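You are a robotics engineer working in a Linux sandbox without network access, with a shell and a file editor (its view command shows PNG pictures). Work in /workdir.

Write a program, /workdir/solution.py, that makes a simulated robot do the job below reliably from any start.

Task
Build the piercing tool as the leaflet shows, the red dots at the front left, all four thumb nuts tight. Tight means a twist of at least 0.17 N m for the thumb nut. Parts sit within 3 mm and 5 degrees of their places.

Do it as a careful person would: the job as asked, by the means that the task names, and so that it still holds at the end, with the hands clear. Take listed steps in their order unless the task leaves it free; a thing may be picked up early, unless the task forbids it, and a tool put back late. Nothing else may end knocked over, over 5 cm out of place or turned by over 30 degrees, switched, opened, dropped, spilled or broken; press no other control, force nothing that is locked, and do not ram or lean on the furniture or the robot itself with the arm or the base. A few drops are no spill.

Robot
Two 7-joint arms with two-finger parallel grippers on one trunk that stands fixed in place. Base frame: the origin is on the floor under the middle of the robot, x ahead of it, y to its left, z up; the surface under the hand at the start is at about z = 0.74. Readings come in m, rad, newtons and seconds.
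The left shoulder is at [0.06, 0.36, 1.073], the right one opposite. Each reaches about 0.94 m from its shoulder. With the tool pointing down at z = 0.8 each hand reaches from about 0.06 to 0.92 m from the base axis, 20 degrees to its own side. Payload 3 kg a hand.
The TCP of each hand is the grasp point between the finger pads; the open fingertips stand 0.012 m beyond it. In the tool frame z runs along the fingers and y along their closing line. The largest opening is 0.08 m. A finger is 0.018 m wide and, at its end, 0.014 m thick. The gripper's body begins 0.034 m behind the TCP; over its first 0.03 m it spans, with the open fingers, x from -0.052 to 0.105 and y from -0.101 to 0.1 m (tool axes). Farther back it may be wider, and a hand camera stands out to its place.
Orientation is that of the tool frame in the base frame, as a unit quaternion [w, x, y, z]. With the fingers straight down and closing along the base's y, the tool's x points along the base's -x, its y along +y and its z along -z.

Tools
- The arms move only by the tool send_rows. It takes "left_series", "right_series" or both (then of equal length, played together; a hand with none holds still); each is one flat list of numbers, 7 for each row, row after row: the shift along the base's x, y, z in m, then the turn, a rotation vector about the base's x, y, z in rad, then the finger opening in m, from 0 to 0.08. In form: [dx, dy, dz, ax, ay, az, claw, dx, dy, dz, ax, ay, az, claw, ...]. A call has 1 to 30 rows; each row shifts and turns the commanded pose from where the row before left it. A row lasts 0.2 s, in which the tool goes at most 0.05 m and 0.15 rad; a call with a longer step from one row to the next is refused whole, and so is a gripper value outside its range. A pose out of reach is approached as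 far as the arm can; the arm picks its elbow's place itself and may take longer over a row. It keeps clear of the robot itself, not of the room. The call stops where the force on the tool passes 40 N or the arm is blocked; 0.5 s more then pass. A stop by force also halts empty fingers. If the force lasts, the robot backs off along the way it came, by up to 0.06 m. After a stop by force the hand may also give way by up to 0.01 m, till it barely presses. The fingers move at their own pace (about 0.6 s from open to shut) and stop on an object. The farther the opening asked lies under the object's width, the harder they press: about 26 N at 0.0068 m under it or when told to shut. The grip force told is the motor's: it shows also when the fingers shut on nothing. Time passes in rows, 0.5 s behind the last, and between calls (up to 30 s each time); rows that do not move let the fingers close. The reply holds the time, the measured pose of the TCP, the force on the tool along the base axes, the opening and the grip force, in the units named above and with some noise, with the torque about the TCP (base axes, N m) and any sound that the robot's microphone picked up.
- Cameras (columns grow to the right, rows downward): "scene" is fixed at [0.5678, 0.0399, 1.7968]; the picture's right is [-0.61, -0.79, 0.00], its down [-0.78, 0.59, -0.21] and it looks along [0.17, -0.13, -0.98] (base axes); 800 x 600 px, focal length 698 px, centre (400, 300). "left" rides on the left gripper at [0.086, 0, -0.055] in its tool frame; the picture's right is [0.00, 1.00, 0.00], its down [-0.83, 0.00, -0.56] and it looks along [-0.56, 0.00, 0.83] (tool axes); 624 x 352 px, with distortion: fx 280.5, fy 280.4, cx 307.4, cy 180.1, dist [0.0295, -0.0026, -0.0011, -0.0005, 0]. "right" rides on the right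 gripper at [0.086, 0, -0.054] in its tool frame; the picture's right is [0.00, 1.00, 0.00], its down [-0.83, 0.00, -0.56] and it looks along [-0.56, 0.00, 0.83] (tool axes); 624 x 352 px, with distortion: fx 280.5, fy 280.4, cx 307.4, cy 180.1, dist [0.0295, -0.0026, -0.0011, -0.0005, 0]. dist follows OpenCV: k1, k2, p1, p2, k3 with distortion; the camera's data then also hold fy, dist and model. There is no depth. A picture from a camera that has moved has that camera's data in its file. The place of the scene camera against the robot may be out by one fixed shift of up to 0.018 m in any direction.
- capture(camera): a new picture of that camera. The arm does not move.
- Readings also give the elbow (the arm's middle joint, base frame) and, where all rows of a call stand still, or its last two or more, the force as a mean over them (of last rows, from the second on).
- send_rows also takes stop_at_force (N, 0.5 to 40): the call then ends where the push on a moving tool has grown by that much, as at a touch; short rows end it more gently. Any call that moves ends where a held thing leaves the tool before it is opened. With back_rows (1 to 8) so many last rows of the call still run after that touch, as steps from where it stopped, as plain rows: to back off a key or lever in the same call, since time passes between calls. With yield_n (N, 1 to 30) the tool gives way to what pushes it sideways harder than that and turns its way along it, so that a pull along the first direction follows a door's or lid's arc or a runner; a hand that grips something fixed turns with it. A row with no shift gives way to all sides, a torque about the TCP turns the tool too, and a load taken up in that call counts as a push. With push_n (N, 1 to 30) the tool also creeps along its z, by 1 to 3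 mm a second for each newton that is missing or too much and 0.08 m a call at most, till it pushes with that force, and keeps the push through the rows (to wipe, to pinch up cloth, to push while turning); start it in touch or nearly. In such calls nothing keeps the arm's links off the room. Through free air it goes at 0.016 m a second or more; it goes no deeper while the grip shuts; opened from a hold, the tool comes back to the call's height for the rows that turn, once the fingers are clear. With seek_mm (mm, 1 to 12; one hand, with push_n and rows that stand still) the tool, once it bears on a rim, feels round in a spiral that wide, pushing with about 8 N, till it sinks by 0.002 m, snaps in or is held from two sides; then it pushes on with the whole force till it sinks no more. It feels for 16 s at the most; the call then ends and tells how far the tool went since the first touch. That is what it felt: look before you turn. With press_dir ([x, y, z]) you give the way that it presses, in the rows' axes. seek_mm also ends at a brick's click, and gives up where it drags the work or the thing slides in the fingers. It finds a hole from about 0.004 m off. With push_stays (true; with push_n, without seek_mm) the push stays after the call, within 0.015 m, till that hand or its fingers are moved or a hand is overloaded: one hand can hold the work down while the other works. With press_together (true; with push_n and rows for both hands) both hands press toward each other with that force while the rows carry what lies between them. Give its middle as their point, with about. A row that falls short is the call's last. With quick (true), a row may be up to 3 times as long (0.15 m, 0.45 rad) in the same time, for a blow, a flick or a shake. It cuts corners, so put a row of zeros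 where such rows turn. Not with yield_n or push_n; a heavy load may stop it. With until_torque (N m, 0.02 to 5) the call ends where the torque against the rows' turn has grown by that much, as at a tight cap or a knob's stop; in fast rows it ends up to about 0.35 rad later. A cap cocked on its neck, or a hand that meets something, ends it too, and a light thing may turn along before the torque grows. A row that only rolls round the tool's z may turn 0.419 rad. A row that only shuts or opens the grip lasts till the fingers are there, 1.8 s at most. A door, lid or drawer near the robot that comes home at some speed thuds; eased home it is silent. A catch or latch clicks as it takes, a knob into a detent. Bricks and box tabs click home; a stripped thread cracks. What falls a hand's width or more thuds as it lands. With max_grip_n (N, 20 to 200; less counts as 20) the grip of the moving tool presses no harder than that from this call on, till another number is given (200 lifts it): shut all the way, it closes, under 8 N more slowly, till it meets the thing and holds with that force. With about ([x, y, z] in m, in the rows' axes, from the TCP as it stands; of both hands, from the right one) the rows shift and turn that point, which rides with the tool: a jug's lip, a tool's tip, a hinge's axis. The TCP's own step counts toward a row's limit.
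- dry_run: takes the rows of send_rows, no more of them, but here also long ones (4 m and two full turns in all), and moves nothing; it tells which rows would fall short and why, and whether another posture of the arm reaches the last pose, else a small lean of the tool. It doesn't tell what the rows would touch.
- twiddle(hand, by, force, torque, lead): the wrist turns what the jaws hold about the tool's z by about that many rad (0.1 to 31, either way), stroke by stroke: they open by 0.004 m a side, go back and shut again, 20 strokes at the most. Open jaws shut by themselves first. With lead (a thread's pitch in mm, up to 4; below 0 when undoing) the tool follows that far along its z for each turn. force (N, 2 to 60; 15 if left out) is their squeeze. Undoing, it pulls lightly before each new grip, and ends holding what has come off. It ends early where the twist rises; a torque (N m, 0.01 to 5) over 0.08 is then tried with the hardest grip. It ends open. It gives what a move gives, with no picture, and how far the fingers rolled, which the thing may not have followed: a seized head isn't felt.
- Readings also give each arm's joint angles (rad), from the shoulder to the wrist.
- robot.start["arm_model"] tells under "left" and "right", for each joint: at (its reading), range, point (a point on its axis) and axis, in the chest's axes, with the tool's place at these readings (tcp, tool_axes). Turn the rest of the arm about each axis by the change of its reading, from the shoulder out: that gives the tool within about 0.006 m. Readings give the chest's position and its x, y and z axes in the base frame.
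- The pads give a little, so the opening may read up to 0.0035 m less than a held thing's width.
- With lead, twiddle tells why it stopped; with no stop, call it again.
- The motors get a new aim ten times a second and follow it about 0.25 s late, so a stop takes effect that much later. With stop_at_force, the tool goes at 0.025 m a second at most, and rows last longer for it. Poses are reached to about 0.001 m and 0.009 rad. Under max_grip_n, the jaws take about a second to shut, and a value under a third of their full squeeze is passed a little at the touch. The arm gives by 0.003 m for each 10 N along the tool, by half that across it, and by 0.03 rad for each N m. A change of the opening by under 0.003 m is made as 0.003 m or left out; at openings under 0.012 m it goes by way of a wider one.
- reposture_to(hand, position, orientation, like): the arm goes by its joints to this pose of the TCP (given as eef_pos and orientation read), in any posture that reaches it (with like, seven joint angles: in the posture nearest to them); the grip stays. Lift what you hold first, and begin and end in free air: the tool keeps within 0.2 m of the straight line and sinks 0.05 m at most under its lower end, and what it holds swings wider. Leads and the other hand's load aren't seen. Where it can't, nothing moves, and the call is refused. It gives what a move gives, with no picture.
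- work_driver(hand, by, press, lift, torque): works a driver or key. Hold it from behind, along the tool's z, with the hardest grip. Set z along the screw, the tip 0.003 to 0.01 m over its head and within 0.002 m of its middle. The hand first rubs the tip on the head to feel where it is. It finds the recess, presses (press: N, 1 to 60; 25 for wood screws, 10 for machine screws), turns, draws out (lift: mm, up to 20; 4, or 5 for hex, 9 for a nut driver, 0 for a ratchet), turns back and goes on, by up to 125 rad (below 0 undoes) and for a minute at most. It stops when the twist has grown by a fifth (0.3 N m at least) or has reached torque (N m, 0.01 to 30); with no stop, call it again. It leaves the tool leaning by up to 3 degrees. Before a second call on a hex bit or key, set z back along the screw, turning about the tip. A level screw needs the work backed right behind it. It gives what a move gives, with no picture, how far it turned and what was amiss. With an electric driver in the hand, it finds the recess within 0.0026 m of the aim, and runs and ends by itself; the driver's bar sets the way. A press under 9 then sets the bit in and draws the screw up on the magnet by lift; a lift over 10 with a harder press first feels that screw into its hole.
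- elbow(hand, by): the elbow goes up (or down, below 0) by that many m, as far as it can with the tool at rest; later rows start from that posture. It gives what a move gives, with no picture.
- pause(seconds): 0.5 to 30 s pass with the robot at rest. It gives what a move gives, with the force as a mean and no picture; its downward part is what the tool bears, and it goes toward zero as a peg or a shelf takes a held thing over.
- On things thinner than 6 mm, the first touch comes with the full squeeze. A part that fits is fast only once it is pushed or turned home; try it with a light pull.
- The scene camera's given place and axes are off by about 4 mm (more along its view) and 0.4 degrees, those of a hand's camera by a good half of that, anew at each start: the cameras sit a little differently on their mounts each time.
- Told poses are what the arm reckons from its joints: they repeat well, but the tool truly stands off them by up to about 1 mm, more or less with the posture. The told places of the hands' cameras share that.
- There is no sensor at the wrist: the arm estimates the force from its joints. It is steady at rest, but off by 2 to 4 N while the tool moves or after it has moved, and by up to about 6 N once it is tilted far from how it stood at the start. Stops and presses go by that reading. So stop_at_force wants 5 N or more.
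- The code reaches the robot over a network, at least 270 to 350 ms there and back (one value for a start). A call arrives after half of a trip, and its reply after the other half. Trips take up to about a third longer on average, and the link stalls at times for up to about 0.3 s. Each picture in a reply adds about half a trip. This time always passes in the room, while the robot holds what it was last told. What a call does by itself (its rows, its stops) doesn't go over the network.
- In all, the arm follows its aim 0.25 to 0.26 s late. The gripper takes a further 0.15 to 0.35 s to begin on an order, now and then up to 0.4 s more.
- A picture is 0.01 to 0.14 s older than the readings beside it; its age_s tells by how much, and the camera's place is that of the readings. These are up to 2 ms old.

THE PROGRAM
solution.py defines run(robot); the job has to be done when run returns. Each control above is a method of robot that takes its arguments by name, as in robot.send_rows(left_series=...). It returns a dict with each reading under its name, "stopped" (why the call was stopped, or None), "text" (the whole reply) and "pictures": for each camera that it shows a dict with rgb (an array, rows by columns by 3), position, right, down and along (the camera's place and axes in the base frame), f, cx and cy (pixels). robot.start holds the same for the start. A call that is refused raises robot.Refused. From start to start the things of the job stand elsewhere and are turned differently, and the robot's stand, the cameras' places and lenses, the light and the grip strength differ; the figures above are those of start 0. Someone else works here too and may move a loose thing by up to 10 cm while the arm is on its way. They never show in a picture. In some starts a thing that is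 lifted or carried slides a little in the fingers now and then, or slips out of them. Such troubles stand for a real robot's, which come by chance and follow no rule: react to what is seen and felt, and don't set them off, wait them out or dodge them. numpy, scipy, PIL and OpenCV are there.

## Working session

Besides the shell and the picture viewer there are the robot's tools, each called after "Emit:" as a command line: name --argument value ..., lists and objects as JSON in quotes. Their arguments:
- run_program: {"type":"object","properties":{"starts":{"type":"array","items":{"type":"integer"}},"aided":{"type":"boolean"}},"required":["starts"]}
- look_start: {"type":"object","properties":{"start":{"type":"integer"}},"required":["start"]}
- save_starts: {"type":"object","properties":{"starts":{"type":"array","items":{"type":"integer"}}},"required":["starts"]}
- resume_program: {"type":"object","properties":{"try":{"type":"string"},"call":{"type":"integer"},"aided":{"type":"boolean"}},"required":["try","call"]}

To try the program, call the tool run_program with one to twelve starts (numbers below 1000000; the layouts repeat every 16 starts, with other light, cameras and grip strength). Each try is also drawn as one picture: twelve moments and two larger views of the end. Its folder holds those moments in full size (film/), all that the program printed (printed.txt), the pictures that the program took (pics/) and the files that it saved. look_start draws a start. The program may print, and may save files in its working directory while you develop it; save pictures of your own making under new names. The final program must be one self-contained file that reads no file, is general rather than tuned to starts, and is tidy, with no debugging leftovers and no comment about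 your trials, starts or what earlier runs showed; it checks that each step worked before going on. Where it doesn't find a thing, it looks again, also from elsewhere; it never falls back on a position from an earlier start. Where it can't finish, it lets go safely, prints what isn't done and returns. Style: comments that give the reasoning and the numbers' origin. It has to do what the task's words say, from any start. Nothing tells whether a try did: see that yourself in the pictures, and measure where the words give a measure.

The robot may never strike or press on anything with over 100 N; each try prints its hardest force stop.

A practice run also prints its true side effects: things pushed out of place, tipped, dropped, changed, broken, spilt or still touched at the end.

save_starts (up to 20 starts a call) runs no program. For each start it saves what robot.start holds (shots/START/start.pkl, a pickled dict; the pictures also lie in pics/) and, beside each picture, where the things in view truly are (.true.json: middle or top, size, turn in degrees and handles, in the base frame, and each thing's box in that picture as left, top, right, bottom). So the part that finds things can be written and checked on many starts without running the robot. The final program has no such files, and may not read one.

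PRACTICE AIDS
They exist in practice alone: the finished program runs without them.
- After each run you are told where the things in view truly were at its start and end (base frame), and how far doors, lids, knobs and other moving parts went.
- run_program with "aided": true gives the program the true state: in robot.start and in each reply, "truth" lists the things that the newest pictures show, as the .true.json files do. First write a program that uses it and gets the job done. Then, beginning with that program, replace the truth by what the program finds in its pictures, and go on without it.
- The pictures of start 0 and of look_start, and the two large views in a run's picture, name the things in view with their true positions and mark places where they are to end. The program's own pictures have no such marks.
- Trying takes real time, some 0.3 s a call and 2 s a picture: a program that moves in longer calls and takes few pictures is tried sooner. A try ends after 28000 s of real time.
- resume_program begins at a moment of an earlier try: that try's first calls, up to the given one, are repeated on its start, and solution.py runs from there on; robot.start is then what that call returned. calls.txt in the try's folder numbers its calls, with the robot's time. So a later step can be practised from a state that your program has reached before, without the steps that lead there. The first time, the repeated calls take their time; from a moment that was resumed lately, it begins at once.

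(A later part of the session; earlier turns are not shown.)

```bash
cd /workdir && cat src/60_handling.py src/65_righting.py
```

```text
# ---------------------------------------------------------------- handling

def grip_axes_over(point, yaw, tilt):
    """The tool pose whose lowest fingertip corner is level with a point, the TCP above it."""
    drop = 12 * np.cos(tilt) + 9 * abs(np.sin(tilt))
    return frame(point + UP * drop, tool_axes(yaw, tilt))


# How far above a part's underside the fingertips end. What lies lower has to stay free to go
# into its hole; on a spring, the palm has to stay above the pillars (112 mm).
TIP_HEIGHT = {DIE_PLATE: 2.5, STRIPPER: 2, HOLDER: 2.5, BACKING: 6, SPACER: 2.5, NUT: 3,
              SPRING: 46, **dict.fromkeys(BUTTONS, 11), **dict.fromkeys(PUNCHES, 45.5)}
SLACK = 10.0  # how much wider than a part the fingers open beside it
ALL_ROUND = np.arange(0, 360, 10) * DEG
# Spreads for a fit along the level, closing and upright axes of a grip. The pads centre and square
# a part, and the table set its height. It can slide down, and a plate can also swivel.
IN_HAND = np.array([1, 0.15, 0.3, 0.005, 0.02, 0.005])
SUNK = np.array([1e-3, 1e-3, 5, 1e-5, 1e-5, 1e-5])
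SWIVELLED = np.array([4, 0.15, 4, 0.005, 0.15, 0.005])


class Handler(Bench):
    """Taking parts up and putting them down."""

    ROOM = 22.0  # kept free round a part for a finger, with a margin

    def __init__(self, robot):
        super().__init__(robot)
        self.reserved = []  # where things are to go, so that nothing is put down there

    def arms_for(self, part):
        """The arms, first the one on the side where the part's kind is laid out."""
        on_left = part.shape.round and part.shape is not NUT
        return [self.left, self.right] if on_left else [self.right, self.left]

    def free_spots(self, part, arm, keep_off=()):
        """Places within easy reach and with room for the fingers all round, nearest first."""
        to_parts = floor_plan([other for other in self.parts if other is not part])
        to_area = floor_plan([*self.reserved, *keep_off])
        spots = area_grid(10, TABLE).reshape(-1, 3)
        # An upright hand reaches 800 mm from its shoulder; the table begins at x = 540.
        spots = spots[(norm((spots - arm.shoulder)[:, :2]) < 765)
                      & (spots[:, 1] > AREA_LOW[1] + 90) & (spots[:, 1] < AREA_HIGH[1] - 90)]
        body = rod(part.shape.height + 10, 0, 0) if part.tumbled else part.shape.solids[0]
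        rim, options = outline(body, 0, 8)[0], []
        for spin in [0] if part.shape.round else np.arange(-90, 91, 30) * DEG:
            yaw = heading(part.pose[:3, 0]) + spin
            points = spots[:, None] + carry(flat(0, 0, 0, yaw), rim)
            room = np.minimum(to_parts(points), to_area(points) - 4).min(1)
            cost = norm(spots - part.middle) + 60 * abs(spin) + 8 * (36 - room).clip(0)
            good = (room > self.ROOM + 2) & (points[..., 0].min(1) > 575)
            options += [(c, spot, yaw) for c, spot in zip(cost[good], spots[good])]
        chosen = []
        for _, spot, yaw in sorted(options, key=lambda option: option[0]):
            if all(norm(spot - other) > 25 for other, other_yaw in chosen if other_yaw == yaw):
                chosen.append((spot, yaw))
                yield flat(*spot, yaw)

    def room_down_to(self, arm, tool, part, span, least):
        """The narrowest gap on a hand's way down to a part, or 0 if that is not over the least."""
        gaps = []
        for height in range(0, 120, 15):  # the finished tool is 134 mm high
            gaps.append(self.clearance(arm, shifted(tool, UP * height), span + SLACK, [part]))
            if gaps[-1] <= least:
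                return 0
        return min(gaps)

    def best_hold(self, arm, part, pose, tilt, offset, yaws):
        """The best of the yaws for holding a part that is at a pose, as (merit, tool pose)."""
        shape = part.shape
        point = carry(pose, (offset, 0, TIP_HEIGHT[shape]))
        best = -np.inf, None
        for yaw in yaws:
            tool = grip_axes_over(point, yaw, tilt)
            spare = min(arm.spare_reach(tool), arm.spare_reach(shifted(tool, 60 * UP)))
            ease = min(spare, 30) / 15 - arm.posture(tool)[2] / 3
            if spare > 7 and ease + 8 > best[0]:
                gap = self.room_down_to(arm, tool, part, shape.width, max(0.7, best[0] - ease))
                if gap:
                    best = ease + min(gap, 8), tool
        return best

    def plan(self, arm, part, start, goal, upright_yaw=None):
        """(merit, tool pose for taking, tool pose for placing) for moving a part, or None.

        Tilting the hand, or gripping a plate off its middle, adds reach. With upright_yaw the
        hand has to end upright and at that yaw.
        """
        shape, plans = part.shape, []
        tilts = [0, 12, 20, 28, 35] if shape.round else [0, 8, 14, 20]
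        holds = [(0, 0)] if shape.round else list(itertools.product((0, 6, 12), (0, np.pi)))
        for tilt in np.array(tilts if upright_yaw is None else [0]) * DEG:
            for offset, end in holds:
                cost = 8 * tilt + 0.15 * offset
                if plans and max(plan[0] for plan in plans) > 20 - cost:
                    continue
                ends = []
                for pose in (start, goal):
                    yaws = ALL_ROUND if shape.round else [heading(pose[:3, 0]) + end]
                    if pose is goal and upright_yaw is not None:
                        yaws = [upright_yaw]
                    ends.append(self.best_hold(arm, part, pose, tilt, offset * np.cos(end), yaws))
                    if ends[-1][1] is None:
                        break
                else:
                    plans.append((ends[0][0] + ends[1][0] - cost, ends[0][1], ends[1][1]))
        return max(plans, key=lambda plan: plan[0], default=None)

    def over(self, arm, tool, least):
        """The lowest pose over another down to which the fingers are free to open and shut."""
        for height in range(130, least, -5):
            if self.clearance(arm, shifted(tool, UP * (height - 5)), (20, 80)) < 5:
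                return shifted(tool, UP * height)
        return shifted(tool, UP * least)

    def inspect(self, arm, part, tool, height, roughly):
        """Correct a part's place from over a pose, or from other sides if it is hidden there."""
        views, yaw = [], arm.posture(tool)[1]
        sides = [grip_axes_over(part.middle, yaw + spin * DEG, 0) for spin in (90, -90, 180)]
        for pose in (self.over(arm, pose, height) for pose in [tool, *sides]):
            if arm.spare_reach(pose) > 3:
                self.travel(arm, pose, opening=80)
                views.append(arm.look())
                if self.relocate(part, views, roughly):
                    return
        raise Setback(f"the {part.name} does not show where it should be")

    def grasp(self, arm, part, tool):
        """Look at a part from close by, and shut the fingers on it."""
        before, span = part.pose, part.span(tool)
        self.inspect(arm, part, tool, 50 if part.tumbled else 30, roughly=part.tumbled)
        if part.shape.round and np.sin(part.tilt) < 0.1:
            tool = shifted(tool, part.pose[:3, 3] - before[:3, 3])
        else:
            tool = part.pose @ inverse(before) @ tool
        if norm(turn_vector(arm.aim[:3, :3].T @ tool[:3, :3])) > 0.3:
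            self.travel(arm, self.over(arm, tool, 30))
        arm.set_fingers(span + SLACK)
        if arm.move(shifted(tool, UP * 25), tool, step=4, stop_at_force=10):
            raise Setback(f"the fingers met something on the way to the {part.name}")
        arm.settle(tool, within=0.7)
        arm.set_fingers(0)
        if not arm.holds(span):
            raise Setback(f"the fingers shut to {arm.width:.0f} mm on the {part.name}")

    def take(self, arm, part, tool):
        self.grasp(arm, part, tool)
        grip = inverse(arm.pose) @ part.pose
        held = carry(grip, UP * (part.shape.height / 2 if part.tumbled else TIP_HEIGHT[part.shape]))
        arm.load, arm.origin = part, part.pose
        arm.grip = shifted(grip, (0, -held[1], 0))  # the pads have centred it
        if arm.rise(15, step=5) or not arm.loaded:
            raise Setback(f"the {part.name} did not come up")

    def measure_grip(self, arm, view):
        """See how the load sits in the fingers; returns how far it has slid down."""
        part, far = arm.load, (12, 8, 5, 3, 2, 1.5)
        part.pose, closing = arm.pose @ arm.grip, arm.pose[:3, 1]
        was_up, expected = part.pose[:3, :3] @ arm.origin[2, :3], part.pose
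        axes = np.column_stack([np.cross(closing, was_up), closing, was_up])
        if part.shape.round:
            # One view cannot tell a small part's sinking from a shift, so it takes a clear case.
            others = [other for other in self.parts if other is not part]
            sunk, deep = (Part(part.shape, shifted(part.pose, UP * by)) for by in (0, -5))
            for trial in (sunk, deep):
                fit([trial], [view], others, SUNK, reaches=far if trial is sunk else far[2:])
            seen = [np.dot(support(trial, [view], others), (1, 0.5)) for trial in (sunk, deep)]
            if seen[1] > seen[0] + 0.25:
                sunk = deep
            if sunk.middle[2] < part.middle[2] - 1.5:
                part.pose = sunk.pose
            fit([part], [view], self.parts, IN_HAND, axes, reaches=(4, 3, 2, 1.5))
        else:
            fit([part], [view], self.parts, SWIVELLED, axes, reaches=far)
        if support(part, [view], self.parts)[0] > 0.15:
            arm.grip = inverse(arm.pose) @ part.pose
        if not arm.loaded:
            raise Setback(f"the {part.name} has slipped out")
        return (expected - arm.pose @ arm.grip)[2, 3]

    @staticmethod
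    def tool_for(arm, place, tool):
        """The tool pose, near the given one, that brings the load onto a place."""
        spin = heading((inverse(place) @ tool @ arm.grip)[:3, 0]) if arm.load.shape.round else 0
        return place @ flat(0, 0, 0, spin) @ inverse(arm.grip)

    def put_down(self, arm, place, tool):
        part = arm.load
        self.travel(arm, shifted(self.tool_for(arm, place, tool), UP * 12))
        self.measure_grip(arm, arm.look())
        tool = self.tool_for(arm, place, tool)
        arm.move(shifted(tool, UP * 5), shifted(tool, UP * -1.5), step=2, stop_at_force=6)
        part.pose = arm.pose @ arm.grip
        part.settle()
        self.release(arm)
        above = grip_axes_over(part.middle, arm.posture(arm.aim)[1], 0)
        self.inspect(arm, part, above, 40, roughly=True)

    @staticmethod
    def release(arm):
        arm.set_fingers(arm.width + SLACK)
        arm.load = None
        arm.rise(25)

    def fits(self, arm, part, tool, span):
        """Whether an arm gets to a pose, with room to open the fingers that hold a part."""
        return (min(arm.spare_reach(tool), arm.spare_reach(shifted(tool, 60 * UP))) > 7
                and self.room_down_to(arm, tool, part, span, 1.5) > 0)

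    def let_go(self, arm):
        """Empty a hand without dropping anything, and lift it clear."""
        arm.aim, part = arm.pose, arm.load
        if part:
            part.pose = arm.pose @ arm.grip
        if part and arm.loaded:
            arm.rise(max(15, 900 - arm.aim[2, 3]), step=4, stop_at_force=20)
            # It goes down the same way up as it was taken, which is known to clear the table.
            rest = inverse(Part(part.shape, arm.origin).bed) @ arm.origin
            for spot in self.free_spots(part, arm):
                for spin in ALL_ROUND[::3] if part.shape.round else [0]:
                    place = spot @ flat(0, 0, 0, spin) @ rest
                    if self.fits(arm, part, tool := place @ inverse(arm.grip), arm.width):
                        return self.put_down(arm, place, tool)
            raise Setback(f"there is no room to put the {part.name} down")
        if part:
            arm.load = None
            self.note_lost(part)
        arm.set_fingers(arm.width + SLACK)
        arm.rise(max(0, 900 - arm.aim[2, 3]))


# ---------------------------------------------------------------- setting fallen parts up

class Way(NamedTuple):
    """A way to take a fallen part and put it down. The poses refer to the part's bed."""
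    taking: np.ndarray  # of the tool
    placing: np.ndarray  # of the tool
    place: np.ndarray  # of the part
    span: float  # between the pads


def headroom(tool):
    """How far the hand is above z = 0, where its roughly known body counts 2 mm less."""
    fingertips = carry(tool, [(-9, 0, 12), (9, 0, 12)])
    return min(fingertips[:, 2].min(), carry(tool, HAND_CORNERS)[:, 2].min() - 2)


def ways_up(shape, tilt):
    """Ways, best first, to turn a lying part up by swinging the hand about its closing line.

    Close to the table the hand has only some 80 degrees of swing. So a squat part may be let go
    askew, by up to 0.4 of the angle at which it would tip over. An upturned nut takes two swings.
    """
    lying, goal = shape.resting(tilt, 0), 0
    tipping = np.arctan2(2 * shape.solids[-1, 3], shape.height)
    if tilt > 135 * DEG:
        goal, tipping = 90 * DEG, 25 * DEG  # onto the nut's rim, which is 10 mm wide
    places = [(share, shape.resting(goal + share * tipping, 0))
              for share in ([0] if shape in PUNCHES else [0, 0.2, 0.4])]
    axis = carry(lying, np.outer(np.arange(2 * shape.solids[0, 2] - shape.top, shape.top), UP))
    ways = []
    for yaw, lean in itertools.product((0, np.pi), np.arange(12, 55, 4) * DEG):
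        options = []
        for x, z in itertools.product(range(-8, 34, 2), (1.5, 3, 6, 10)):
            taking = grip_axes_over(np.array([x, 0, z]), yaw, lean * np.cos(yaw))
            # So many mm of the body's axis lie between the pads.
            pinched = (abs(carry(inverse(taking), axis) - 3 * UP) < 9).all(1).sum()
            for share, place in places if pinched > 4 else ():
                placing = place @ inverse(lying) @ taking
                if (room := min(headroom(taking), headroom(placing))) > 1.2:
                    steepest = max(lean, np.arccos(-placing[2, 2]))
                    merit = min(pinched, 10) / 2 + min(room, 4) - 4 * share - 6 * steepest
                    options.append((merit, Way(taking, placing, place, shape.width)))
        ways += sorted(options, key=lambda option: -option[0])[:1]
    return [way for _, way in sorted(ways, key=lambda option: -option[0])]


def ways_aside(shape, tilt):
    """Ways to move a lying part as it lies: gripped across, or by its ends beside an obstacle."""
    lying, ways = shape.resting(tilt, 0), []
    body = carry(lying, shape.solids[0, :3])
    holds = [(yaw, (body[0], 0)) for yaw in (0, 180)]
    if abs(np.cos(tilt)) < 0.2:
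        holds += [(yaw, (0, y)) for y in (0, -5, 5) for yaw in (90, -90)]
    for lean, (yaw, point) in itertools.product((0, 15, 28, -15), holds):
        tool = grip_axes_over(np.append(point, max(2, body[2] - 7)), yaw * DEG, lean * DEG)
        ways.append(Way(tool, tool, lying, Part(shape, lying).span(tool)))
    return ways


class Righter(Handler):
    """A round part that slips out of the fingers mostly falls over."""

    def takings(self, part, bed, ways):
        """(arm, way, bed) for each of the ways that is open while a part lies on a bed.

        The bed may be turned round, since either end of a plain sleeve will do for its top.
        """
        upturned, two_ended = part.tilt > 135 * DEG, len(part.shape.solids) == 1
        spins = ALL_ROUND[::3] if upturned else (0, np.pi) if two_ended else (0,)
        for arm, way, spin in itertools.product(self.arms_for(part), ways, spins):
            if self.fits(arm, part, bed @ flat(0, 0, 0, spin) @ way.taking, way.span):
                yield arm, way, bed @ flat(0, 0, 0, spin)

    def new_beds(self, part, arm, keep_off):
        """Free beds, first those across the arm: the wrist bends most freely to the side."""
        for spot in itertools.islice(self.free_spots(part, arm, keep_off), 40):
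            bearing = heading(spot[:3, 3] - arm.shoulder)
            for angle in (105, -105, 80, -80, 130, -130, 55, -55, 155, -155):
                yield flat(*spot[:3, 3], bearing + angle * DEG)

    def move_fallen(self, part, ways, keep_off, suits=lambda bed: True):
        """Take a fallen part in one of the ways to a bed that suits; False if that cannot be."""
        for arm, way, old in self.takings(part, part.bed, ways):
            if not arm.can_work_at(old @ way.taking):
                continue
            beds = (bed for bed in self.new_beds(part, arm, keep_off)
                    if self.fits(arm, part, bed @ way.placing, way.span) and suits(bed))
            for new in itertools.islice(beds, 6):
                if arm.can_work_at(old @ way.taking, new @ way.placing):
                    part.pose = old @ part.shape.resting(part.tilt, 0)
                    self.take(arm, part, old @ way.taking)
                    self.put_down(arm, new @ way.place, new @ way.placing)
                    self.park(arm)
                    arm.relax()
                    return True
        return False

    def set_up(self, part, keep_off):
        """Turn a fallen part up, or else lay it where there is room for that."""
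        up = ways_up(part.shape, part.tilt)
        return self.move_fallen(part, up, keep_off) or self.move_fallen(
            part, ways_aside(part.shape, part.tilt), keep_off,
            suits=lambda bed: any(self.takings(part, bed, up[:3])))
```

```bash
cd /workdir && cat src/70_arranging.py src/80_assembling.py
```

```text
# ---------------------------------------------------------------- bringing things within reach

def pillar_feet(pose):
    return carry(pose, [(x, 0, 0) for x in PILLARS])


def ghosts(shape, poses):
    return [Part(shape, pose) for pose in poses]


def slide(pose, by):
    """The poses that a thing passes when it is pulled straight along the table."""
    return [shifted(pose, by * share) for share in np.linspace(0, 1, int(norm(by) / 10) + 2)]


def trail(pose, pillar, by):
    """The poses that the bolster passes when one pillar is pulled. Friction makes it swing
    about a point 165 mm from that pillar (as measured), and that point trails behind."""
    x = PILLARS[pillar]
    foot, pivot = carry(pose, [(x, 0, 0), (x - 165 * np.sign(x), 0, 0)])
    poses = []
    for at in np.linspace(foot, foot + by, 10):
        outward = unit(at - pivot)
        pivot = at - 165 * outward
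        poses.append(flat(*at - abs(x) * outward, heading(x * outward)))
    return poses


def walk(pose, site):
    """The poses that the bolster passes when its pillars are pulled to a site by turns."""
    poses = [pose]
    for pillar in (0, 1, 0):
        poses += trail(poses[-1], pillar, (pillar_feet(site) - pillar_feet(poses[-1]))[pillar])
    return poses


def touching(point, yaw, tilt, x=9, y=0):
    """The tool pose that sets a spot of the shut fingertips, by default their edge, on a point."""
    return frame(point, tool_axes(yaw, tilt)) @ frame((x, y, -12))


class Arranger(Righter):
    """The bolster starts beyond the left hand's reach, and the die plate and the punches beyond
    the reach of an upright hand. They are drawn nearer, after their way has been cleared."""

    def __init__(self, robot):
        super().__init__(robot)
        self.site = None
        self.stand_drawn = False

    def movable(self):
        return [part for part in self.parts
                if part is not self.bolster and part.shape not in (STAND, *PUNCHES)]

    def in_the_way(self, area, parts):
        distance = floor_plan(area)
        return [part for part in parts if distance(part.skin[::3]).min() < self.ROOM]

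    def set_aside(self, part, keep_off, suits=None):
        """Move a part to a free spot that suits; False if no hand can."""
        if part.tumbled:
            return self.set_up(part, keep_off)
        spots = itertools.islice(self.free_spots(part, self.arms_for(part)[0], keep_off), 100)
        for spot in itertools.islice(filter(suits, spots) if suits else spots, 12):
            for arm in self.arms_for(part):
                if plan := self.plan(arm, part, part.pose, spot):
                    self.take(arm, part, plan[1])
                    self.put_down(arm, spot, plan[2])
                    return True
        return False

    def make_room(self, part, keep_off):
        """Move a part's nearest neighbour well away; a tall one hinders from farther off."""
        to_part = floor_plan([part])
        for other in sorted(self.movable(), key=lambda other: to_part(other.skin).min()):
            near = self.ROOM + 1.5 * other.shape.height
            if other is not part and to_part(other.skin).min() < near and self.set_aside(
                    other, keep_off, lambda spot: to_part(Part(other.shape, spot).skin).min() > near + 3):
                return True
        return False

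    def free(self, part, keep_off=(), suits=None):
        """Get a part to a free spot, or else do something that helps towards that."""
        if self.set_aside(part, keep_off, suits):
            return
        if not part.shape.round and self.right.distance(part) > 785:
            return self.bring_plate(part)
        cornered = self.in_the_way([self.bolster, *self.loose(STAND)], [part])
        if not ((not cornered and self.make_room(part, keep_off))
                or (part.shape.round and self.rake(part)) or self.make_room(part, keep_off)):
            raise Setback(f"no hand can get at the {part.name}")

    def clear(self, area, parts):
        for _ in self.parts:
            blocking = self.in_the_way(area, parts)
            if not blocking:
                return
            self.free(max(blocking, key=lambda part: part.shape.height), area)
        raise Setback("the way cannot be cleared")

    def stand_pull(self):
        """How far to draw the stand: till its punches are 850 mm from the shoulder, which takes
        a tilt of 20 degrees, but well short of the 5 cm that it may end out of place."""
        farthest = max(map(self.left.distance, self.loose(*PUNCHES)), default=0)
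        if self.stand_drawn or farthest < 864:
            return np.zeros(3)
        way = (self.left.shoulder - self.needed(STAND)[0].middle) * (1, 1, 0)
        return unit(way) * min(farthest - 850, 38)

    def stand_way(self):
        return ghosts(STAND, slide(self.needed(STAND)[0].pose, self.stand_pull()))

    def handy(self, site, spare):
        """Whether both hands, held upright, get over both studs with so many mm to spare."""
        return all(arm.spare_reach(frame(stud, tool_axes(0))) > spare
                   for stud in carry(site, [(x, 0, 50) for x in STUDS])
                   for arm in (self.left, self.right))

    def choose_site(self):
        """A place for the bolster where both hands get over both studs, with little in the way."""
        pose, to_stand, options = self.bolster.pose, floor_plan(self.stand_way()), []
        for x, y in itertools.product(range(660, 741, 10), range(-40, 41, 10)):
            site = flat(x, y, TABLE, -np.pi / 2)
            if self.handy(site, 18):
                blocking = self.in_the_way(ghosts(BOLSTER, walk(pose, site)), self.movable())
                crowding = max(0, 45 - to_stand(Part(BOLSTER, site).skin).min())
                cost = sum(1 if part.shape.round else 3 for part in blocking) + crowding / 10
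                options.append((cost + norm(site[:3, 3] - pose[:3, 3]) / 200, site))
        return min(options, key=lambda option: option[0])[1]

    def pillar_hold(self, point, by):
        """An arm and a pose for gripping a pillar so that a pad, not friction, pushes it."""
        options = []
        for arm, tilt, side, askew in itertools.product(
                (self.right, self.left), (0, 10, 20, 28, 35), (-90, 90), range(-45, 46, 15)):
            tool = grip_axes_over(point, heading(by) + (side + askew) * DEG, tilt * DEG)
            spare = min(arm.spare_reach(shifted(tool, step)) for step in (0, by, 50 * UP))
            if spare > 7:
                # A nearly stretched arm is stiff, so its force comes with a jolt, and one that
                # pushes outward also bears down on the pillar.
                outward = max(0, unit(by) @ along(heading(point - arm.shoulder)))
                cost = tilt / 20 + (askew / 20) ** 2 + max(0, 50 - spare) / 20 + 4 * outward ** 2
                options.append((cost + (norm(arm.aim[:3, 3] - point) > 300) / 2, arm, tool))
        for _, arm, tool in sorted(options, key=lambda option: option[0]):
            if all(self.clearance(arm, shifted(tool, share * by), 36, ignore) > 3
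                   for share, ignore in [(0, []), (0.5, [self.bolster]), (1, [self.bolster])]):
                return arm, tool
        raise Setback("no hand can grip the bolster's pillar")

    def pull_pillar(self, pillar, by):
        bolster = self.bolster
        foot = pillar_feet(bolster.pose)[pillar]
        # With the fingertips 72 mm up the palm clears the pillar, and the bolster does not tip.
        arm, tool = self.pillar_hold(foot + 72 * UP, by)
        self.travel(arm, shifted(tool, 45 * UP), opening=80)
        self.check(arm, bolster)
        tool = shifted(tool, pillar_feet(bolster.pose)[pillar] - foot)
        if arm.move(tool, step=5, opening=36, stop_at_force=10):
            raise Setback("the fingers met something on the way to the pillar")
        arm.set_fingers(0)
        # The arm gives 0.55 mm for each newton; it takes 20 N to draw the bolster lengthwise
        # and 13 N to swing one end round.
        lengthwise = abs(unit(by) @ bolster.pose[:3, 0])
        arm.move(shifted(tool, by + unit(by) * 0.55 * (13 + 7 * lengthwise)), step=3)
        moved = (arm.pose[:3, 3] - tool[:3, 3]) * (1, 1, 0)
        arm.move(shifted(tool, moved), step=5)  # slacken, so that the hand does not spring on
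        arm.set_fingers(36)
        arm.rise(45, step=10)
        arm.set_fingers(80)
        bolster.pose = trail(bolster.pose, pillar, moved)[-1]
        self.check(arm, bolster, roughly=True)

    def bring_bolster(self):
        if self.site is None:
            self.site = self.choose_site()
            self.reserved = [Part(BOLSTER, self.site), *self.stand_way()]
        self.clear(ghosts(BOLSTER, walk(self.bolster.pose, self.site)), self.movable())
        for _ in range(10):
            misses = pillar_feet(self.site) - pillar_feet(self.bolster.pose)
            if norm(misses).max() < (21 if self.handy(self.bolster.pose, 14) else 8):
                return
            pillar = 0 if norm(misses[0]) > min(12, norm(misses[1])) else 1
            self.pull_pillar(pillar, misses[pillar] / np.ceil(norm(misses[pillar]) / 70))
        raise Setback("the bolster does not get to its site")

    def bring_stand(self):
        """Draw the stand by its middle punch, which does not turn it."""
        arm, stand, by = self.left, self.needed(STAND)[0], self.stand_pull()
        if not by.any():
            return
        self.clear(self.stand_way(), self.movable())
        punch = min(self.loose(*PUNCHES), key=lambda part: norm(part.middle - stand.middle))
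        # At the very end of the reach, only the pads' front corners take the punch.
        holds = (self.best_hold(arm, punch, shifted(punch.pose, short * (unit(by) - UP)),
                                tilt * DEG, 0, ALL_ROUND)[1]
                 for tilt, short in ((20, 0), (28, 0), (35, 0), (42, 0), (42, 4), (42, 8)))
        tool = next((tool for tool in holds if tool is not None), None)
        if tool is None:
            raise Setback("the punch stand is out of reach")
        self.grasp(arm, punch, tool)
        self.stand_drawn = True
        arm.move(shifted(arm.aim, by), step=3)
        arm.set_fingers(punch.shape.width + SLACK)
        arm.rise(30)
        arm.set_fingers(80)
        before, stand.pose = stand.pose, shifted(stand.pose, by)
        self.check(arm, stand, roughly=True)
        for punch in self.loose(*PUNCHES):
            punch.pose = stand.pose @ inverse(before) @ punch.pose

    def bring_plate(self, plate):
        """Draw a plate that is too far off to be gripped, by pressing the fingertips on it."""
        arm, options = self.right, []
        out = (plate.middle - arm.shoulder) * (1, 1, 0)
        others = [part for part in self.parts if part is not plate]
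        for bearing in np.arange(-6, 7) * DEG:
            by = 772 * along(heading(out) + bearing) - out
            blocking = self.in_the_way(ghosts(plate.shape, slide(plate.pose, by)), others)
            fixed = sum(part not in self.movable() for part in blocking)
            options.append((100 * fixed + len(blocking) + norm(by) / 60, by))
        by = min(options, key=lambda option: option[0])[1]
        self.clear(ghosts(plate.shape, slide(plate.pose, by)),
                   [part for part in self.movable() if arm.distance(part) < arm.distance(plate)])
        point = carry(plate.pose, UP * plate.shape.top)
        for tilt in (10, 20, 28, 35, 40):
            tool = touching(point, heading(out) + np.pi, tilt * DEG)
            if arm.spare_reach(shifted(tool, -3 * UP)) > 5:
                break
        self.drag(arm, plate, tool, by)

    def rake(self, part):
        """Draw a part out of a corner that is too tight for gripping it; False if no hand can."""
        others, skin = [other for other in self.parts if other is not part], part.skin
        flanks = skin[skin[:, 2] > skin[:, 2].min() + 2]
        top = skin[skin[:, 2] > skin[:, 2].max() - 0.3]
        pulls = np.array([length * along(angle) for length in (30, 50) for angle in ALL_ROUND[::2]])
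        # Towards free space, but not towards the table's edge or out of reach.
        ends = part.middle + pulls
        costs = (norm(pulls) / 4 - floor_plan(others)(ends).clip(max=35)
                 + (590 - ends[:, 0]).clip(0) + norm(ends - self.bolster.middle) / 20)
        ways = [way for way in np.linspace(0, pulls[costs.argsort()[:20]], 6, axis=1)
                if all(other.gap_to(flanks + step) > -1 for other in others for step in way[1:])]
        # Pressed near its rear rim, a standing part does not tip.
        rear = max(0, np.ptp(top[:, 0]) / 2 - 3) * (np.sin(part.tilt) < 0.1)
        for (tilt, x), share, way, y, arm, yaw in itertools.product(
                ((0, 0), (0, 6), (20, 9), (35, 9), (50, 9)), (1, 0.5) if rear else (0,), ways,
                (0, -9, 9), self.arms_for(part), ALL_ROUND[::3]):
            tool = touching(top.mean(0) - share * rear * unit(way[-1]), yaw, tilt * DEG, x, y)
            if (all(self.fits(arm, part, shifted(tool, step), span=-SLACK) for step in way)
                    and arm.can_work_at(tool, shifted(tool, way[-1]))):
                self.drag(arm, part, tool, way[-1])
                return True
        return False

    def drag(self, arm, part, tool, by):
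        """Press the shut fingertips on a part, which they touch at a pose, and draw it along."""
        before = part.middle
        self.inspect(arm, part, tool, 30, roughly=part.tumbled)
        tool = shifted(tool, part.middle - before)
        arm.set_fingers(0)
        self.travel(arm, shifted(tool, 6 * UP))
        arm.settle(shifted(tool, 5 * UP), within=1)
        arm.move(shifted(tool, -6 * UP), step=1, stop_at_force=6)
        # 2 mm beyond the touch make some 4 N, and rubber grips a part better than the table does.
        start = shifted(tool, UP * (arm.pose[2, 3] - tool[2, 3] - 2))
        arm.move(start)
        arm.move(shifted(start, by), step=3)
        arm.rise(20)
        part.pose = shifted(part.pose, by)
        self.inspect(arm, part, shifted(tool, by), 35, roughly=True)


# ---------------------------------------------------------------- assembling

class Seat(NamedTuple):
    """Where a part belongs, in the bolster's frame."""
    shape: Shape
    x: float
    z: float
    entry: float  # the height of its underside when it first meets its stud, pillar or hole
    rest: float = 0  # how far above its seat it stays until it is pressed or screwed home

    @property
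    def name(self):
        side = "" if abs(self.x) < STUDS[1] else "left " if self.x < 0 else "right "
        level = "" if self.shape is not NUT else "lower " if self.z < 100 else "upper "
        return level + side + self.shape.name


# The leaflet's order. Each height is the sum of the parts below; the studs end at 70 and 128 and
# the pillars at 112. A button's fit is tight for the last 7 mm; a thread is 7.5 mm long.
SEATS = [
    Seat(DIE_PLATE, 0, 25, entry=70),
    *[Seat(button, x, 25, entry=39, rest=7) for button, x in zip(BUTTONS, STATIONS)],
    *[Seat(SPACER, x, 39, entry=70) for x in STUDS],
    Seat(STRIPPER, 0, 51, entry=70),
    *[Seat(NUT, x, 61, entry=70, rest=7.5) for x in STUDS],
    *[Seat(SPRING, x, 25, entry=112) for x in PILLARS],
    Seat(HOLDER, 0, 86, entry=112),
    *[Seat(punch, x, 56, entry=100) for punch, x in zip(PUNCHES, STATIONS)],
    Seat(BACKING, 0, 100, entry=128),
    *[Seat(NUT, x, 119, entry=128, rest=7.5) for x in STUDS],
]
# The hand's told place is up to 1 mm off, so the tool may seem that far off the table.
NEARBY = np.array([5, 5, 0.7, 0.004, 0.004, 0.05])
SEATED = np.array([0.7, 0.7, 3, 0.02, 0.02, 0.01])
# Fingers on a lower nut clear the pillar while they close 33 degrees or more off the tool's axis.
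STROKE = 110 * DEG
PITCH = 1.25  # M8
TIGHT = 0.18  # N m; the task asks for 0.17


class Assembler(Arranger):
    """Building the tool up, part by part."""

    def place_of(self, seat):
        return self.bolster.pose @ flat(seat.x, 0, seat.z)

    def stroke_start(self, arm):
        """The yaw at which the hand begins a stroke on a nut."""
        return heading(self.bolster.pose[:3, 0]) + (arm is self.right) * np.pi + STROKE / 2

    def seating_plan(self, arm, part, start, seat):
        yaw = self.stroke_start(arm) if seat.shape is NUT else None
        return self.plan(arm, part, start, shifted(self.place_of(seat), UP * seat.rest), yaw)

    def choose(self, seat):
        """An arm, a part for a seat, and the tool poses for taking it and for seating it."""
        for _ in range(7):
            parts = sorted(self.needed(seat.shape), key=lambda part: part.tilt)
            arms = self.arms_for(parts[0])
            for arm in arms:
                options = [(plan, part) for part in parts if not part.tumbled
                           and (plan := self.seating_plan(arm, part, part.pose, seat))]
                if options:
                    # What stands nearest to the tool goes first, before that grows taller.
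                    (_, taking, seating), part = max(options, key=lambda option: (
                        option[0][0] - norm(option[1].middle - self.place_of(seat)[:3, 3]) / 20))
                    return arm, part, taking, seating
            # No one grip serves at both ends, so the part is put down on the way.
            self.free(parts[0], suits=lambda spot: any(
                self.seating_plan(arm, parts[0], spot, seat) for arm in arms))
        raise Setback(f"no hand can bring the {seat.name} to its seat")

    def sight_tool(self, view):
        """The tool's pose as one view has it, or None if too little of it shows there."""
        seen = Part(self.bolster.shape, self.bolster.pose)
        others = [part for part in self.parts if part is not self.bolster]
        fit([seen], [view], others, NEARBY, reaches=(5, 3, 2, 1.5))
        if support(seen, [view], others)[0] < 0.45:
            return None
        self.bolster.pose = flat(*seen.pose[:2, 3], TABLE, heading(seen.pose[:3, 0]))
        return seen.pose

    def aim_load(self, arm, seat, tool):
        """Hold the load over its seat and look at both; returns the tool pose that seats it."""
        for aside in (55, 75) if seat.shape is HOLDER else (0, 55):  # it hides all under it
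            hover = self.bolster.pose @ flat(seat.x, -aside, seat.entry + 9)
            self.travel(arm, self.tool_for(arm, hover, tool))
            view = arm.look()
            if self.measure_grip(arm, view) > 3.5 and aside:
                raise Setback(f"the {seat.name} has slid too far to be carried over the tool")
            if (pose := self.sight_tool(view)) is not None:
                return self.tool_for(arm, pose @ flat(seat.x, 0, seat.z), tool)
        raise Setback("the tool is not where it was")

    @staticmethod
    def lower(arm, seat, tool):
        """Lower the load until it rests; True if that is as deep as it should be."""
        def height():
            return arm.pose[2, 3] - tool[2, 3] - seat.rest

        slack = 2 + PITCH * (seat.shape is NUT)  # a thread catches higher or lower, by its turn
        arm.move(shifted(tool, UP * (seat.entry - seat.z + 7)), step=12)
        arm.settle(shifted(tool, UP * (seat.entry - seat.z + 3)), within=0.6)
        for _ in range(2):
            arm.move(shifted(tool, UP * (seat.rest - 3)), step=2, stop_at_force=6)
            if height() < 1.2:
                break
            arm.seek()
            tool = shifted(tool, (arm.pose[:3, 3] - tool[:3, 3]) * (1, 1, 0))
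            if height() < slack:
                break
        return height() < slack and arm.loaded

    def shows_on(self, seat, height, views, others=()):
        """Whether a part shows so high above its seat, to the 3 mm that the task allows."""
        place = shifted(self.place_of(seat), UP * height)
        trial = Part(seat.shape, place)
        fit([trial], views, others, SEATED)
        edges, paint = support(trial, views, others)
        # An empty seat bears out up to 0.4 of the part's edges, but not its colour as well.
        return edges > 0.3 and edges + paint / 2 > 0.6 and abs(trial.pose - place)[:3, 3].max() < 3

    def deliver(self, seat):
        """Bring a part onto its seat and let go; returns a view of it from above."""
        self.clear([self.bolster], [part for part in self.movable()
                                    if self.bolster.gap_to(part.skin) < 2])  # fallen onto it
        arm, part, taking, tool = self.choose(seat)
        self.take(arm, part, taking)
        for _ in range(3):
            tool = self.aim_load(arm, seat, tool)
            if self.lower(arm, seat, tool):
                break
            arm.move(shifted(tool, UP * (seat.entry - seat.z + 7)), step=3, stop_at_force=15)
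        else:
            raise Setback(f"the {seat.name} does not go onto its seat")
        if seat.shape is NUT:
            arm.rise(-1)  # a push of 2 N starts the thread
            arm.ratchet(STROKE, NUT.width + 7)
        part.pose = self.place_of(seat)
        self.release(arm)
        self.note_lost(part)
        return arm.look()

    def build_in(self, seat, views):
        """Count a part that has left the table as built in, if the views show it on its seat."""
        gone = [part for part in self.missing if part.shape is seat.shape]
        if gone and self.shows_on(seat, seat.rest, views, self.parts):
            self.missing.remove(gone[-1])
            self.bolster.shape = self.bolster.shape.joined(seat.shape, seat.x, seat.z)
            return True
        return False

    def install(self, seat):
        """After a setback the part may be on its seat already."""
        if not (self.build_in(seat, self.overview) or self.build_in(seat, [self.deliver(seat)])):
            raise Setback(f"the {seat.name} does not show on its seat")

    def nearest_arm(self, point):
        return min((self.left, self.right), key=lambda arm: norm(arm.aim[:3, 3] - point))

    def press_home(self, seat):
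        """Press a button in with the shut fingertips; the grip alone slides at under 20 N."""
        top = carry(self.place_of(seat), UP * seat.shape.height)
        arm = self.nearest_arm(top)
        # Palm and camera come below the pillars' tops; at 30 degrees both pass beside them.
        tool = grip_axes_over(top, self.stroke_start(arm) - STROKE / 2 + 30 * DEG, 0)
        for _ in range(2):
            self.travel(arm, shifted(tool, UP * 15), opening=0)
            arm.settle(shifted(tool, UP * 9), within=0.6)
            # The arm bends outward as it presses, which would jam the button: it gives way by
            # 0.4 mm for each newton that pushes it aside.
            for _ in range(22):
                stopped = arm.move(shifted(arm.aim, 0.4 * arm.force * (1, 1, 0) - 2 * UP))
                height = arm.pose[2, 3] - tool[2, 3]
                if stopped or arm.force[2] > 30 or (height < 0.8 and arm.force[2] > 22):
                    break
            pressed = stopped or arm.force[2] > 15
            arm.move(frame(arm.pose[:3, 3], tool[:3, :3]), shifted(tool, UP * 20), step=5)
            if pressed and abs(height) < 1.3:
                return
        if not pressed or abs(height) > 2.3:
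            raise Setback(f"the {seat.name} stands {height:.1f} mm off its seat")

    def tighten(self, seat):
        """Run a nut down in strokes. Its last ones slip, which gives all the twist that the
        fingers have (some 0.2 N m), and the wrist then has to feel the twist asked for."""
        point = carry(self.place_of(seat), UP * 8.3)  # the palm stays 3 mm above the pillars
        arm = self.nearest_arm(point)
        tool = grip_axes_over(point, self.stroke_start(arm), 0)
        self.travel(arm, shifted(tool, UP * 25), opening=NUT.width + SLACK)
        if arm.move(shifted(tool, UP * 6), step=4, stop_at_force=10):
            raise Setback(f"the fingers met something on the way to the {seat.name}")
        sink = 2 * PITCH * STROKE / (2 * np.pi)  # in a pair of strokes
        for height in np.arange(seat.rest - 2 * sink, -8 * sink, -sink):
            arm.move(shifted(tool, UP * max(height, 0.5)))
            if arm.ratchet(STROKE, NUT.width + 7):
                raise Setback(f"the hand was stopped at the {seat.name}")
            if height < -sink and arm.feels_twist(TIGHT):
                arm.move(shifted(tool, UP * 0.5))
                arm.ratchet(STROKE, NUT.width + 7)
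                arm.rise(25)
                if not self.shows_on(seat, 0, [arm.look()]):
                    raise Setback(f"the {seat.name} has stuck above its seat")
                return
        raise Setback(f"the {seat.name} does not get tight")

    def recover(self):
        for arm in (self.left, self.right):
            self.let_go(arm)
        for arm in (self.left, self.right):
            self.park(arm)
            arm.relax()

    def attempt(self, step, *arguments):
        """Do a step; after a setback, let go, look the table over anew and try again."""
        for again in range(8):
            try:
                if again:
                    self.recover()
                if again or not self.parts:
                    self.survey()
                return step(*arguments)
            except Setback as setback:
                print(f"setback: {setback}")
        raise Setback("eight attempts have failed")


def run(robot):
    job, to_do = Assembler(robot), list(SEATS)
    try:
        job.attempt(job.bring_bolster)
        job.attempt(job.bring_stand)
        for seat in SEATS:
            job.attempt(job.install, seat)
            if seat.shape in BUTTONS:
                job.attempt(job.press_home, seat)
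            if seat.shape is NUT:
                job.attempt(job.tighten, seat)
            to_do.remove(seat)
            print(f"in place: {seat.name}")
    except Setback as setback:
        print(f"{setback}; not done: " + ", ".join(seat.name for seat in to_do))
    try:
        job.recover()
    except Setback as setback:
        print(f"while drawing back: {setback}")
```

```bash
cd /workdir && cat dev/t_common.py dev/tr.py dev/looks.py dev/lib.py dev/p1.py dev/ed.py dev/build.py; ls runs/048_start80 | head -30
```

```text
import pickle, time
np.set_printoptions(precision=2,suppress=True,linewidth=200)
DEV=dict(n=0,job=None,t=time.time(),STATE=None)
SH={s.name:s for s in [BOLSTER,DIE_PLATE,STRIPPER,HOLDER,BACKING,*BUTTONS,*PUNCHES,SPACER,NUT,SPRING,STAND]}
def dev_built(job):
    n=len(job.bolster.shape.solids)-len(BOLSTER.solids); k=0
    while n>0: n-=len(SEATS[k].shape.solids); k+=1
    return k
def dev_shape(k):
    sh=BOLSTER
    for s in SEATS[:k]: sh=sh.joined(s.shape,s.x,s.z)
    return sh
def dev_state(job):
    ix=job.parts.index
    return pickle.dumps(dict(parts=[(p.name,p.pose) for p in job.parts],missing=[(p.name,p.pose) for p in job.missing],built=dev_built(job),site=job.site,drawn=job.stand_drawn,
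        arms=[(a.mount.error,ix(a.load) if a.load else None,a.grip,a.opening,a.origin) for a in (job.left,job.right)]))
def dev_load(job,state):
    d=pickle.loads(state)
    job.parts,job.missing=([Part(SH[n],T) for n,T in d[k]] for k in ('parts','missing'))
    job.bolster=[p for p in job.parts+job.missing if p.shape is BOLSTER][0]; job.bolster.shape=dev_shape(d['built'])
    job.site,job.stand_drawn=d['site'],d['drawn']
    if job.site is not None: job.reserved=[Part(BOLSTER,job.site)]
    for a,(m,l,g,o,*lv) in zip((job.left,job.right),d['arms']):
        a.origin=lv[0] if lv and np.shape(lv[0])==(4,4) else np.eye(4); a.start_joints=[0.152,0.031,0.108,2.224,-0.005,0.887,0.262] if a is job.left else [0.248,-0.145,0.094,2.197,0.016,1.091,0.333]; a.mount.error=m; a.load=None if l is None else job.parts[l]; a.grip=g; a.opening=o
    return d['built']
def dev_install():
    f=open('trace.txt','w')
    def log(*a): print(*a,file=f,flush=True)
    DEV['log']=log
    init=Assembler.__init__
    def init2(self,robot): init(self,robot); DEV['job']=self
    Assembler.__init__=init2
    call=Link.call
    def call2(self,control,**a):
        if DEV['n']>DEV.get('max',1700): raise SystemExit('call limit')
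        r=call(self,control,**a); DEV['n']+=1; DEV['last']=r; R=self.readings
        side='left' if ('left_series' in a or a.get('hand')=='left' or a.get('camera')=='left') else 'right'
        opts={k:v for k,v in a.items() if not k.endswith('series') and k not in('camera','hand')}
        rows=np.reshape(a.get(side+'_series',np.zeros(7)),(-1,7))
        extra={k:v for k,v in r.items() if k not in ('text','pictures','taken','time_s','truth') and not k.startswith(('stop','left_','right_','chest','left joints','right joints'))}
        log(DEV['n'],R['time_s'],control,side[0],len(rows),rows[:,:3].sum(0)*1000,round(rows[-1,6]*1000,1),opts or '','->',np.array(R[side+'_eef_pos'])*1000,'F',R[side+'_wrist_force'],'w',round(R[side+'_gripper_width']*1000,1),R[side+'_grip_force'],'J',np.round(R[side+'_joint angles'],1),(r.get('stopped') or '')[:110],extra or '')
        s=r.get('stopped') or ''
        if s and not any(k in s for k in('as much as was asked','it sank','torque asked','held thing left')): print('STOP',DEV['n'],s[:110])
        return r
    Link.call=call2
    look=Arm.look
    def look2(self):
        v=look(self); r=DEV['last']; v.n=DEV['n']
        pickle.dump(dict(n=DEV['n'],side=self.side,pic=r['pictures'][self.side],truth=r.get('truth'),tool=self.pose,width=self.width,state=dev_state(DEV['job'])),open('look_%04d.pkl'%DEV['n'],'wb'))
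        return v
    Arm.look=look2
    def wrap(name):
        fn=getattr(Assembler,name)
        def w(self,*a,**k):
            log('#',name,[getattr(x,'name',None) or getattr(x,'side','') for x in a],'real',round(time.time()-DEV['t']))
            if name in('install','bring_bolster','bring_stand','tighten','press_home'): open('state_%04d.pkl'%DEV['n'],'wb').write(dev_state(self))
            g=a[0].grip if name=='measure_grip' else None
            r=fn(self,*a,**k)
            if name=='measure_grip': log('#   grip change',a[0].grip[:3,3]-g[:3,3],turn_vector(a[0].grip[:3,:3]@g[:3,:3].T)/DEG)
            if name=='shows_on': log('#   seen',r)
            if name=='choose': log('#   chose',r[0].side,r[1].middle,'tilt',round(norm(r[0].posture(r[2])[0])/DEG))
            return r
        setattr(Assembler,name,w)
    for n in 'survey take put_down measure_grip sight_tool shows_on choose install press_home tighten let_go bring_bolster bring_stand bring_plate pull_pillar free set_up move_fallen rake drag'.split(): wrap(n)
    sup=support
    def sup2(part,views,others=()):
        r=sup(part,views,others)
        if len(views)==1: log('#   support',part.name,np.round(r,2),part.pose[:3,3])
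        return r
    globals()['support']=sup2
    sinit=Setback.__init__
    def s2(self,*a): sinit(self,*a); log('# SETBACK',*a)
    Setback.__init__=s2
dev_install()
import sys,re
# tr.py RUN lo hi : trace lines between calls
run,lo,hi=sys.argv[1],int(sys.argv[2]),int(sys.argv[3]); n=0
for l in open(f'/workdir/runs/{run}/trace.txt'):
    m=re.match(r'(\d+) ',l)
    if m: n=int(m.group(1))
    if lo<=n<=hi:
        l=re.sub(r'\s+',' ',l).replace('send_rows ','').replace('[ ','[').replace(' ]',']').replace("'stop_at_force'",'saf')
        if len(sys.argv)<5: l=re.sub(r' J \[[^]]*\]','',l)
        if 'capture' in l: l=' '.join(l.split()[:4])
        print(l[:230])
exec(open('/workdir/dev/lib.py').read())
ims=[]
for a in sys.argv[1:]:
    if '_' in a: run=a; continue
    v=load_look(f'/workdir/runs/{run}/look_%04d.pkl'%int(a))
    im=draw(v,v.parts if os.environ.get('D','0')=='1' else [],sc=float(os.environ.get('SC',1.5)))
    cv2.putText(im,run+' '+a,(5,25),0,0.8,(0,255,255),2); ims.append(im)
sheet(ims)
import glob,pickle,time,sys,os
exec(''.join(open(f).read() for f in sorted(glob.glob('/workdir/src/*.py'))))
exec(open('/workdir/dev/t_common.py').read().replace('\ndev_install()\n','\n'))
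def draw(v,parts,others=None,sc=2,reach=2,crop=None):
    im=cv2.resize((v.image*255).astype(np.uint8)[...,::-1],None,fx=sc,fy=sc,interpolation=cv2.INTER_CUBIC)
    box=[]
    for p in parts:
        pts,tr,n,off,ok=v.match(p,others or parts,reach); ok=ok>GRAIN
        if not len(pts): continue
        uv=v.project(pts); box.append(uv)
        for q,o,k in zip(uv,off,ok):
            cv2.circle(im,tuple(np.round((q+0.5)*sc-0.5).astype(int)),1 if sc>2 else 0,(0,255,0) if k and abs(o)<0.7 else (255,0,255),-1)
    if crop and box:
        b=np.vstack(box); a=np.clip((b.min(0)-crop)*sc,0,None).astype(int); e=((b.max(0)+crop)*sc).astype(int); im=im[a[1]:e[1],a[0]:e[0]]
    return np.ascontiguousarray(im[::-1,::-1])
def sheet(ims,fn='/workdir/v/a.png',W=1900):
    rows=[];cur=[];w=0
    for im in ims:
        im=im[:,:W]
        if w+im.shape[1]>W and cur: rows.append(cur);cur=[];w=0
        cur.append(im);w+=im.shape[1]
    rows.append(cur); out=[]; W=max(sum(i.shape[1] for i in r) for r in rows)
    for r in rows:
        H=max(i.shape[0] for i in r); o=np.zeros((H,W,3),np.uint8); x=0
        for i in r: o[:i.shape[0],x:x+i.shape[1]]=i; x+=i.shape[1]
        out.append(o)
    cv2.imwrite(fn,np.vstack(out))
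class FakeRobot:
    class Refused(Exception): pass
    def __init__(s): s.start=pickle.load(open('/workdir/shots/0/start.pkl','rb'))
def load_look(f,M=None):
    d=pickle.load(open(f,'rb')); job=Assembler(FakeRobot()); dev_load(job,d['state']); arm=getattr(job,d['side'])
    v=View(d['pic'],M[d['side']] if M else arm.mount,d['tool'],d['width']); v.d=d; v.n=d['n']; v.job=job; v.arm=arm; v.parts=job.parts
    q=Rotation.from_matrix(d['tool'][:3,:3]).as_quat()
    arm.link.readings={**arm.link.readings,d['side']+'_eef_pos':d['tool'][:3,3]/1000,d['side']+'_orientation':[q[3],*q[:3]],d['side']+'_gripper_width':d['width']/1000}
    arm.aim=arm.pose
    if arm.load: arm.load.pose=d['tool']@arm.grip
    return v
def load_looks(run,lo=0,hi=10**9,M=None):
    return [load_look(f,M) for f in sorted(glob.glob(f'/workdir/runs/{run}/look_*.pkl')) if lo<=int(f[-8:-4])<=hi]
exec(open('/workdir/dev/lib.py').read())
def load_state(run,n):
    job=Assembler(FakeRobot()); k=dev_load(job,open(f'/workdir/runs/{run}/state_%04d.pkl'%n,'rb').read()); return job,k
if __name__=='__main__':
  for run,n in (('041_start66',1554),('041_start68',554),('041_start69',413)):
    job,k=load_state(run,n); seat=SEATS[k]; part=job.loose(seat.shape)[0]; arm=job.right
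    print(run,seat.name,part.pose[:3,3],heading(part.pose[:3,0])/DEG,'bolster',job.bolster.pose[:3,3],heading(job.bolster.pose[:3,0])/DEG)
    place=job.place_of(seat)
    for tilt in (0,14,20):
      for end in (0,np.pi):
        for nm,pose in (('from',part.pose),('to',place)):
            tool=grip_axes_over(carry(pose,(0,0,TIP_HEIGHT[part.shape])),heading(pose[:3,0])+end,tilt*DEG)
            print(tilt,round(end/DEG),nm,'spare',round(arm.spare_reach(tool),1),'roll',round(arm.posture(tool)[2]/DEG),'gap',round(job.clearance(arm,tool,part.shape.width+SLACK,[part]),1),end=' | ')
        print()
def sub(fn,a,b):
    fn='/workdir/src/'+fn if not fn.startswith(('/','dev')) else fn
    s=open(fn).read(); assert s.count(a)==1,(fn,a[:60],s.count(a)); open(fn,'w').write(s.replace(a,b))
def between(fn,a,b,new):
    """replace from marker a up to (not including) marker b; b None = end"""
    fn='/workdir/src/'+fn if not fn.startswith(('/','dev')) else fn
    s=open(fn).read(); assert s.count(a)==1,(fn,a,s.count(a)); i=s.index(a); j=len(s) if b is None else s.index(b,i+1)
    open(fn,'w').write(s[:i]+new+s[j:])
S,V,A,B,H,R,G,M='20_shapes.py 30_vision.py 40_arm.py 50_bench.py 60_handling.py 65_righting.py 70_arranging.py 80_assembling.py'.split()
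import sys,glob
# usage: build.py [test file ...]  -> solution.py
src=''.join(open(f).read() for f in sorted(glob.glob('/workdir/src/*.py')))
for t in sys.argv[1:]: src+='\n\n'+open(t).read()
open('/workdir/solution.py','w').write(src.rstrip()+'\n')
compile(src,'solution.py','exec')
calls.txt
film
film.png
look_0003.pkl
look_0006.pkl
look_0008.pkl
look_0010.pkl
look_0013.pkl
look_0015.pkl
look_0017.pkl
look_0019.pkl
look_0022.pkl
look_0025.pkl
look_0028.pkl
look_0030.pkl
look_0032.pkl
look_0034.pkl
look_0036.pkl
look_0038.pkl
look_0040.pkl
look_0043.pkl
look_0046.pkl
look_0049.pkl
look_0058.pkl
look_0065.pkl
look_0069.pkl
look_0078.pkl
look_0085.pkl
look_0089.pkl
look_0097.pkl
```

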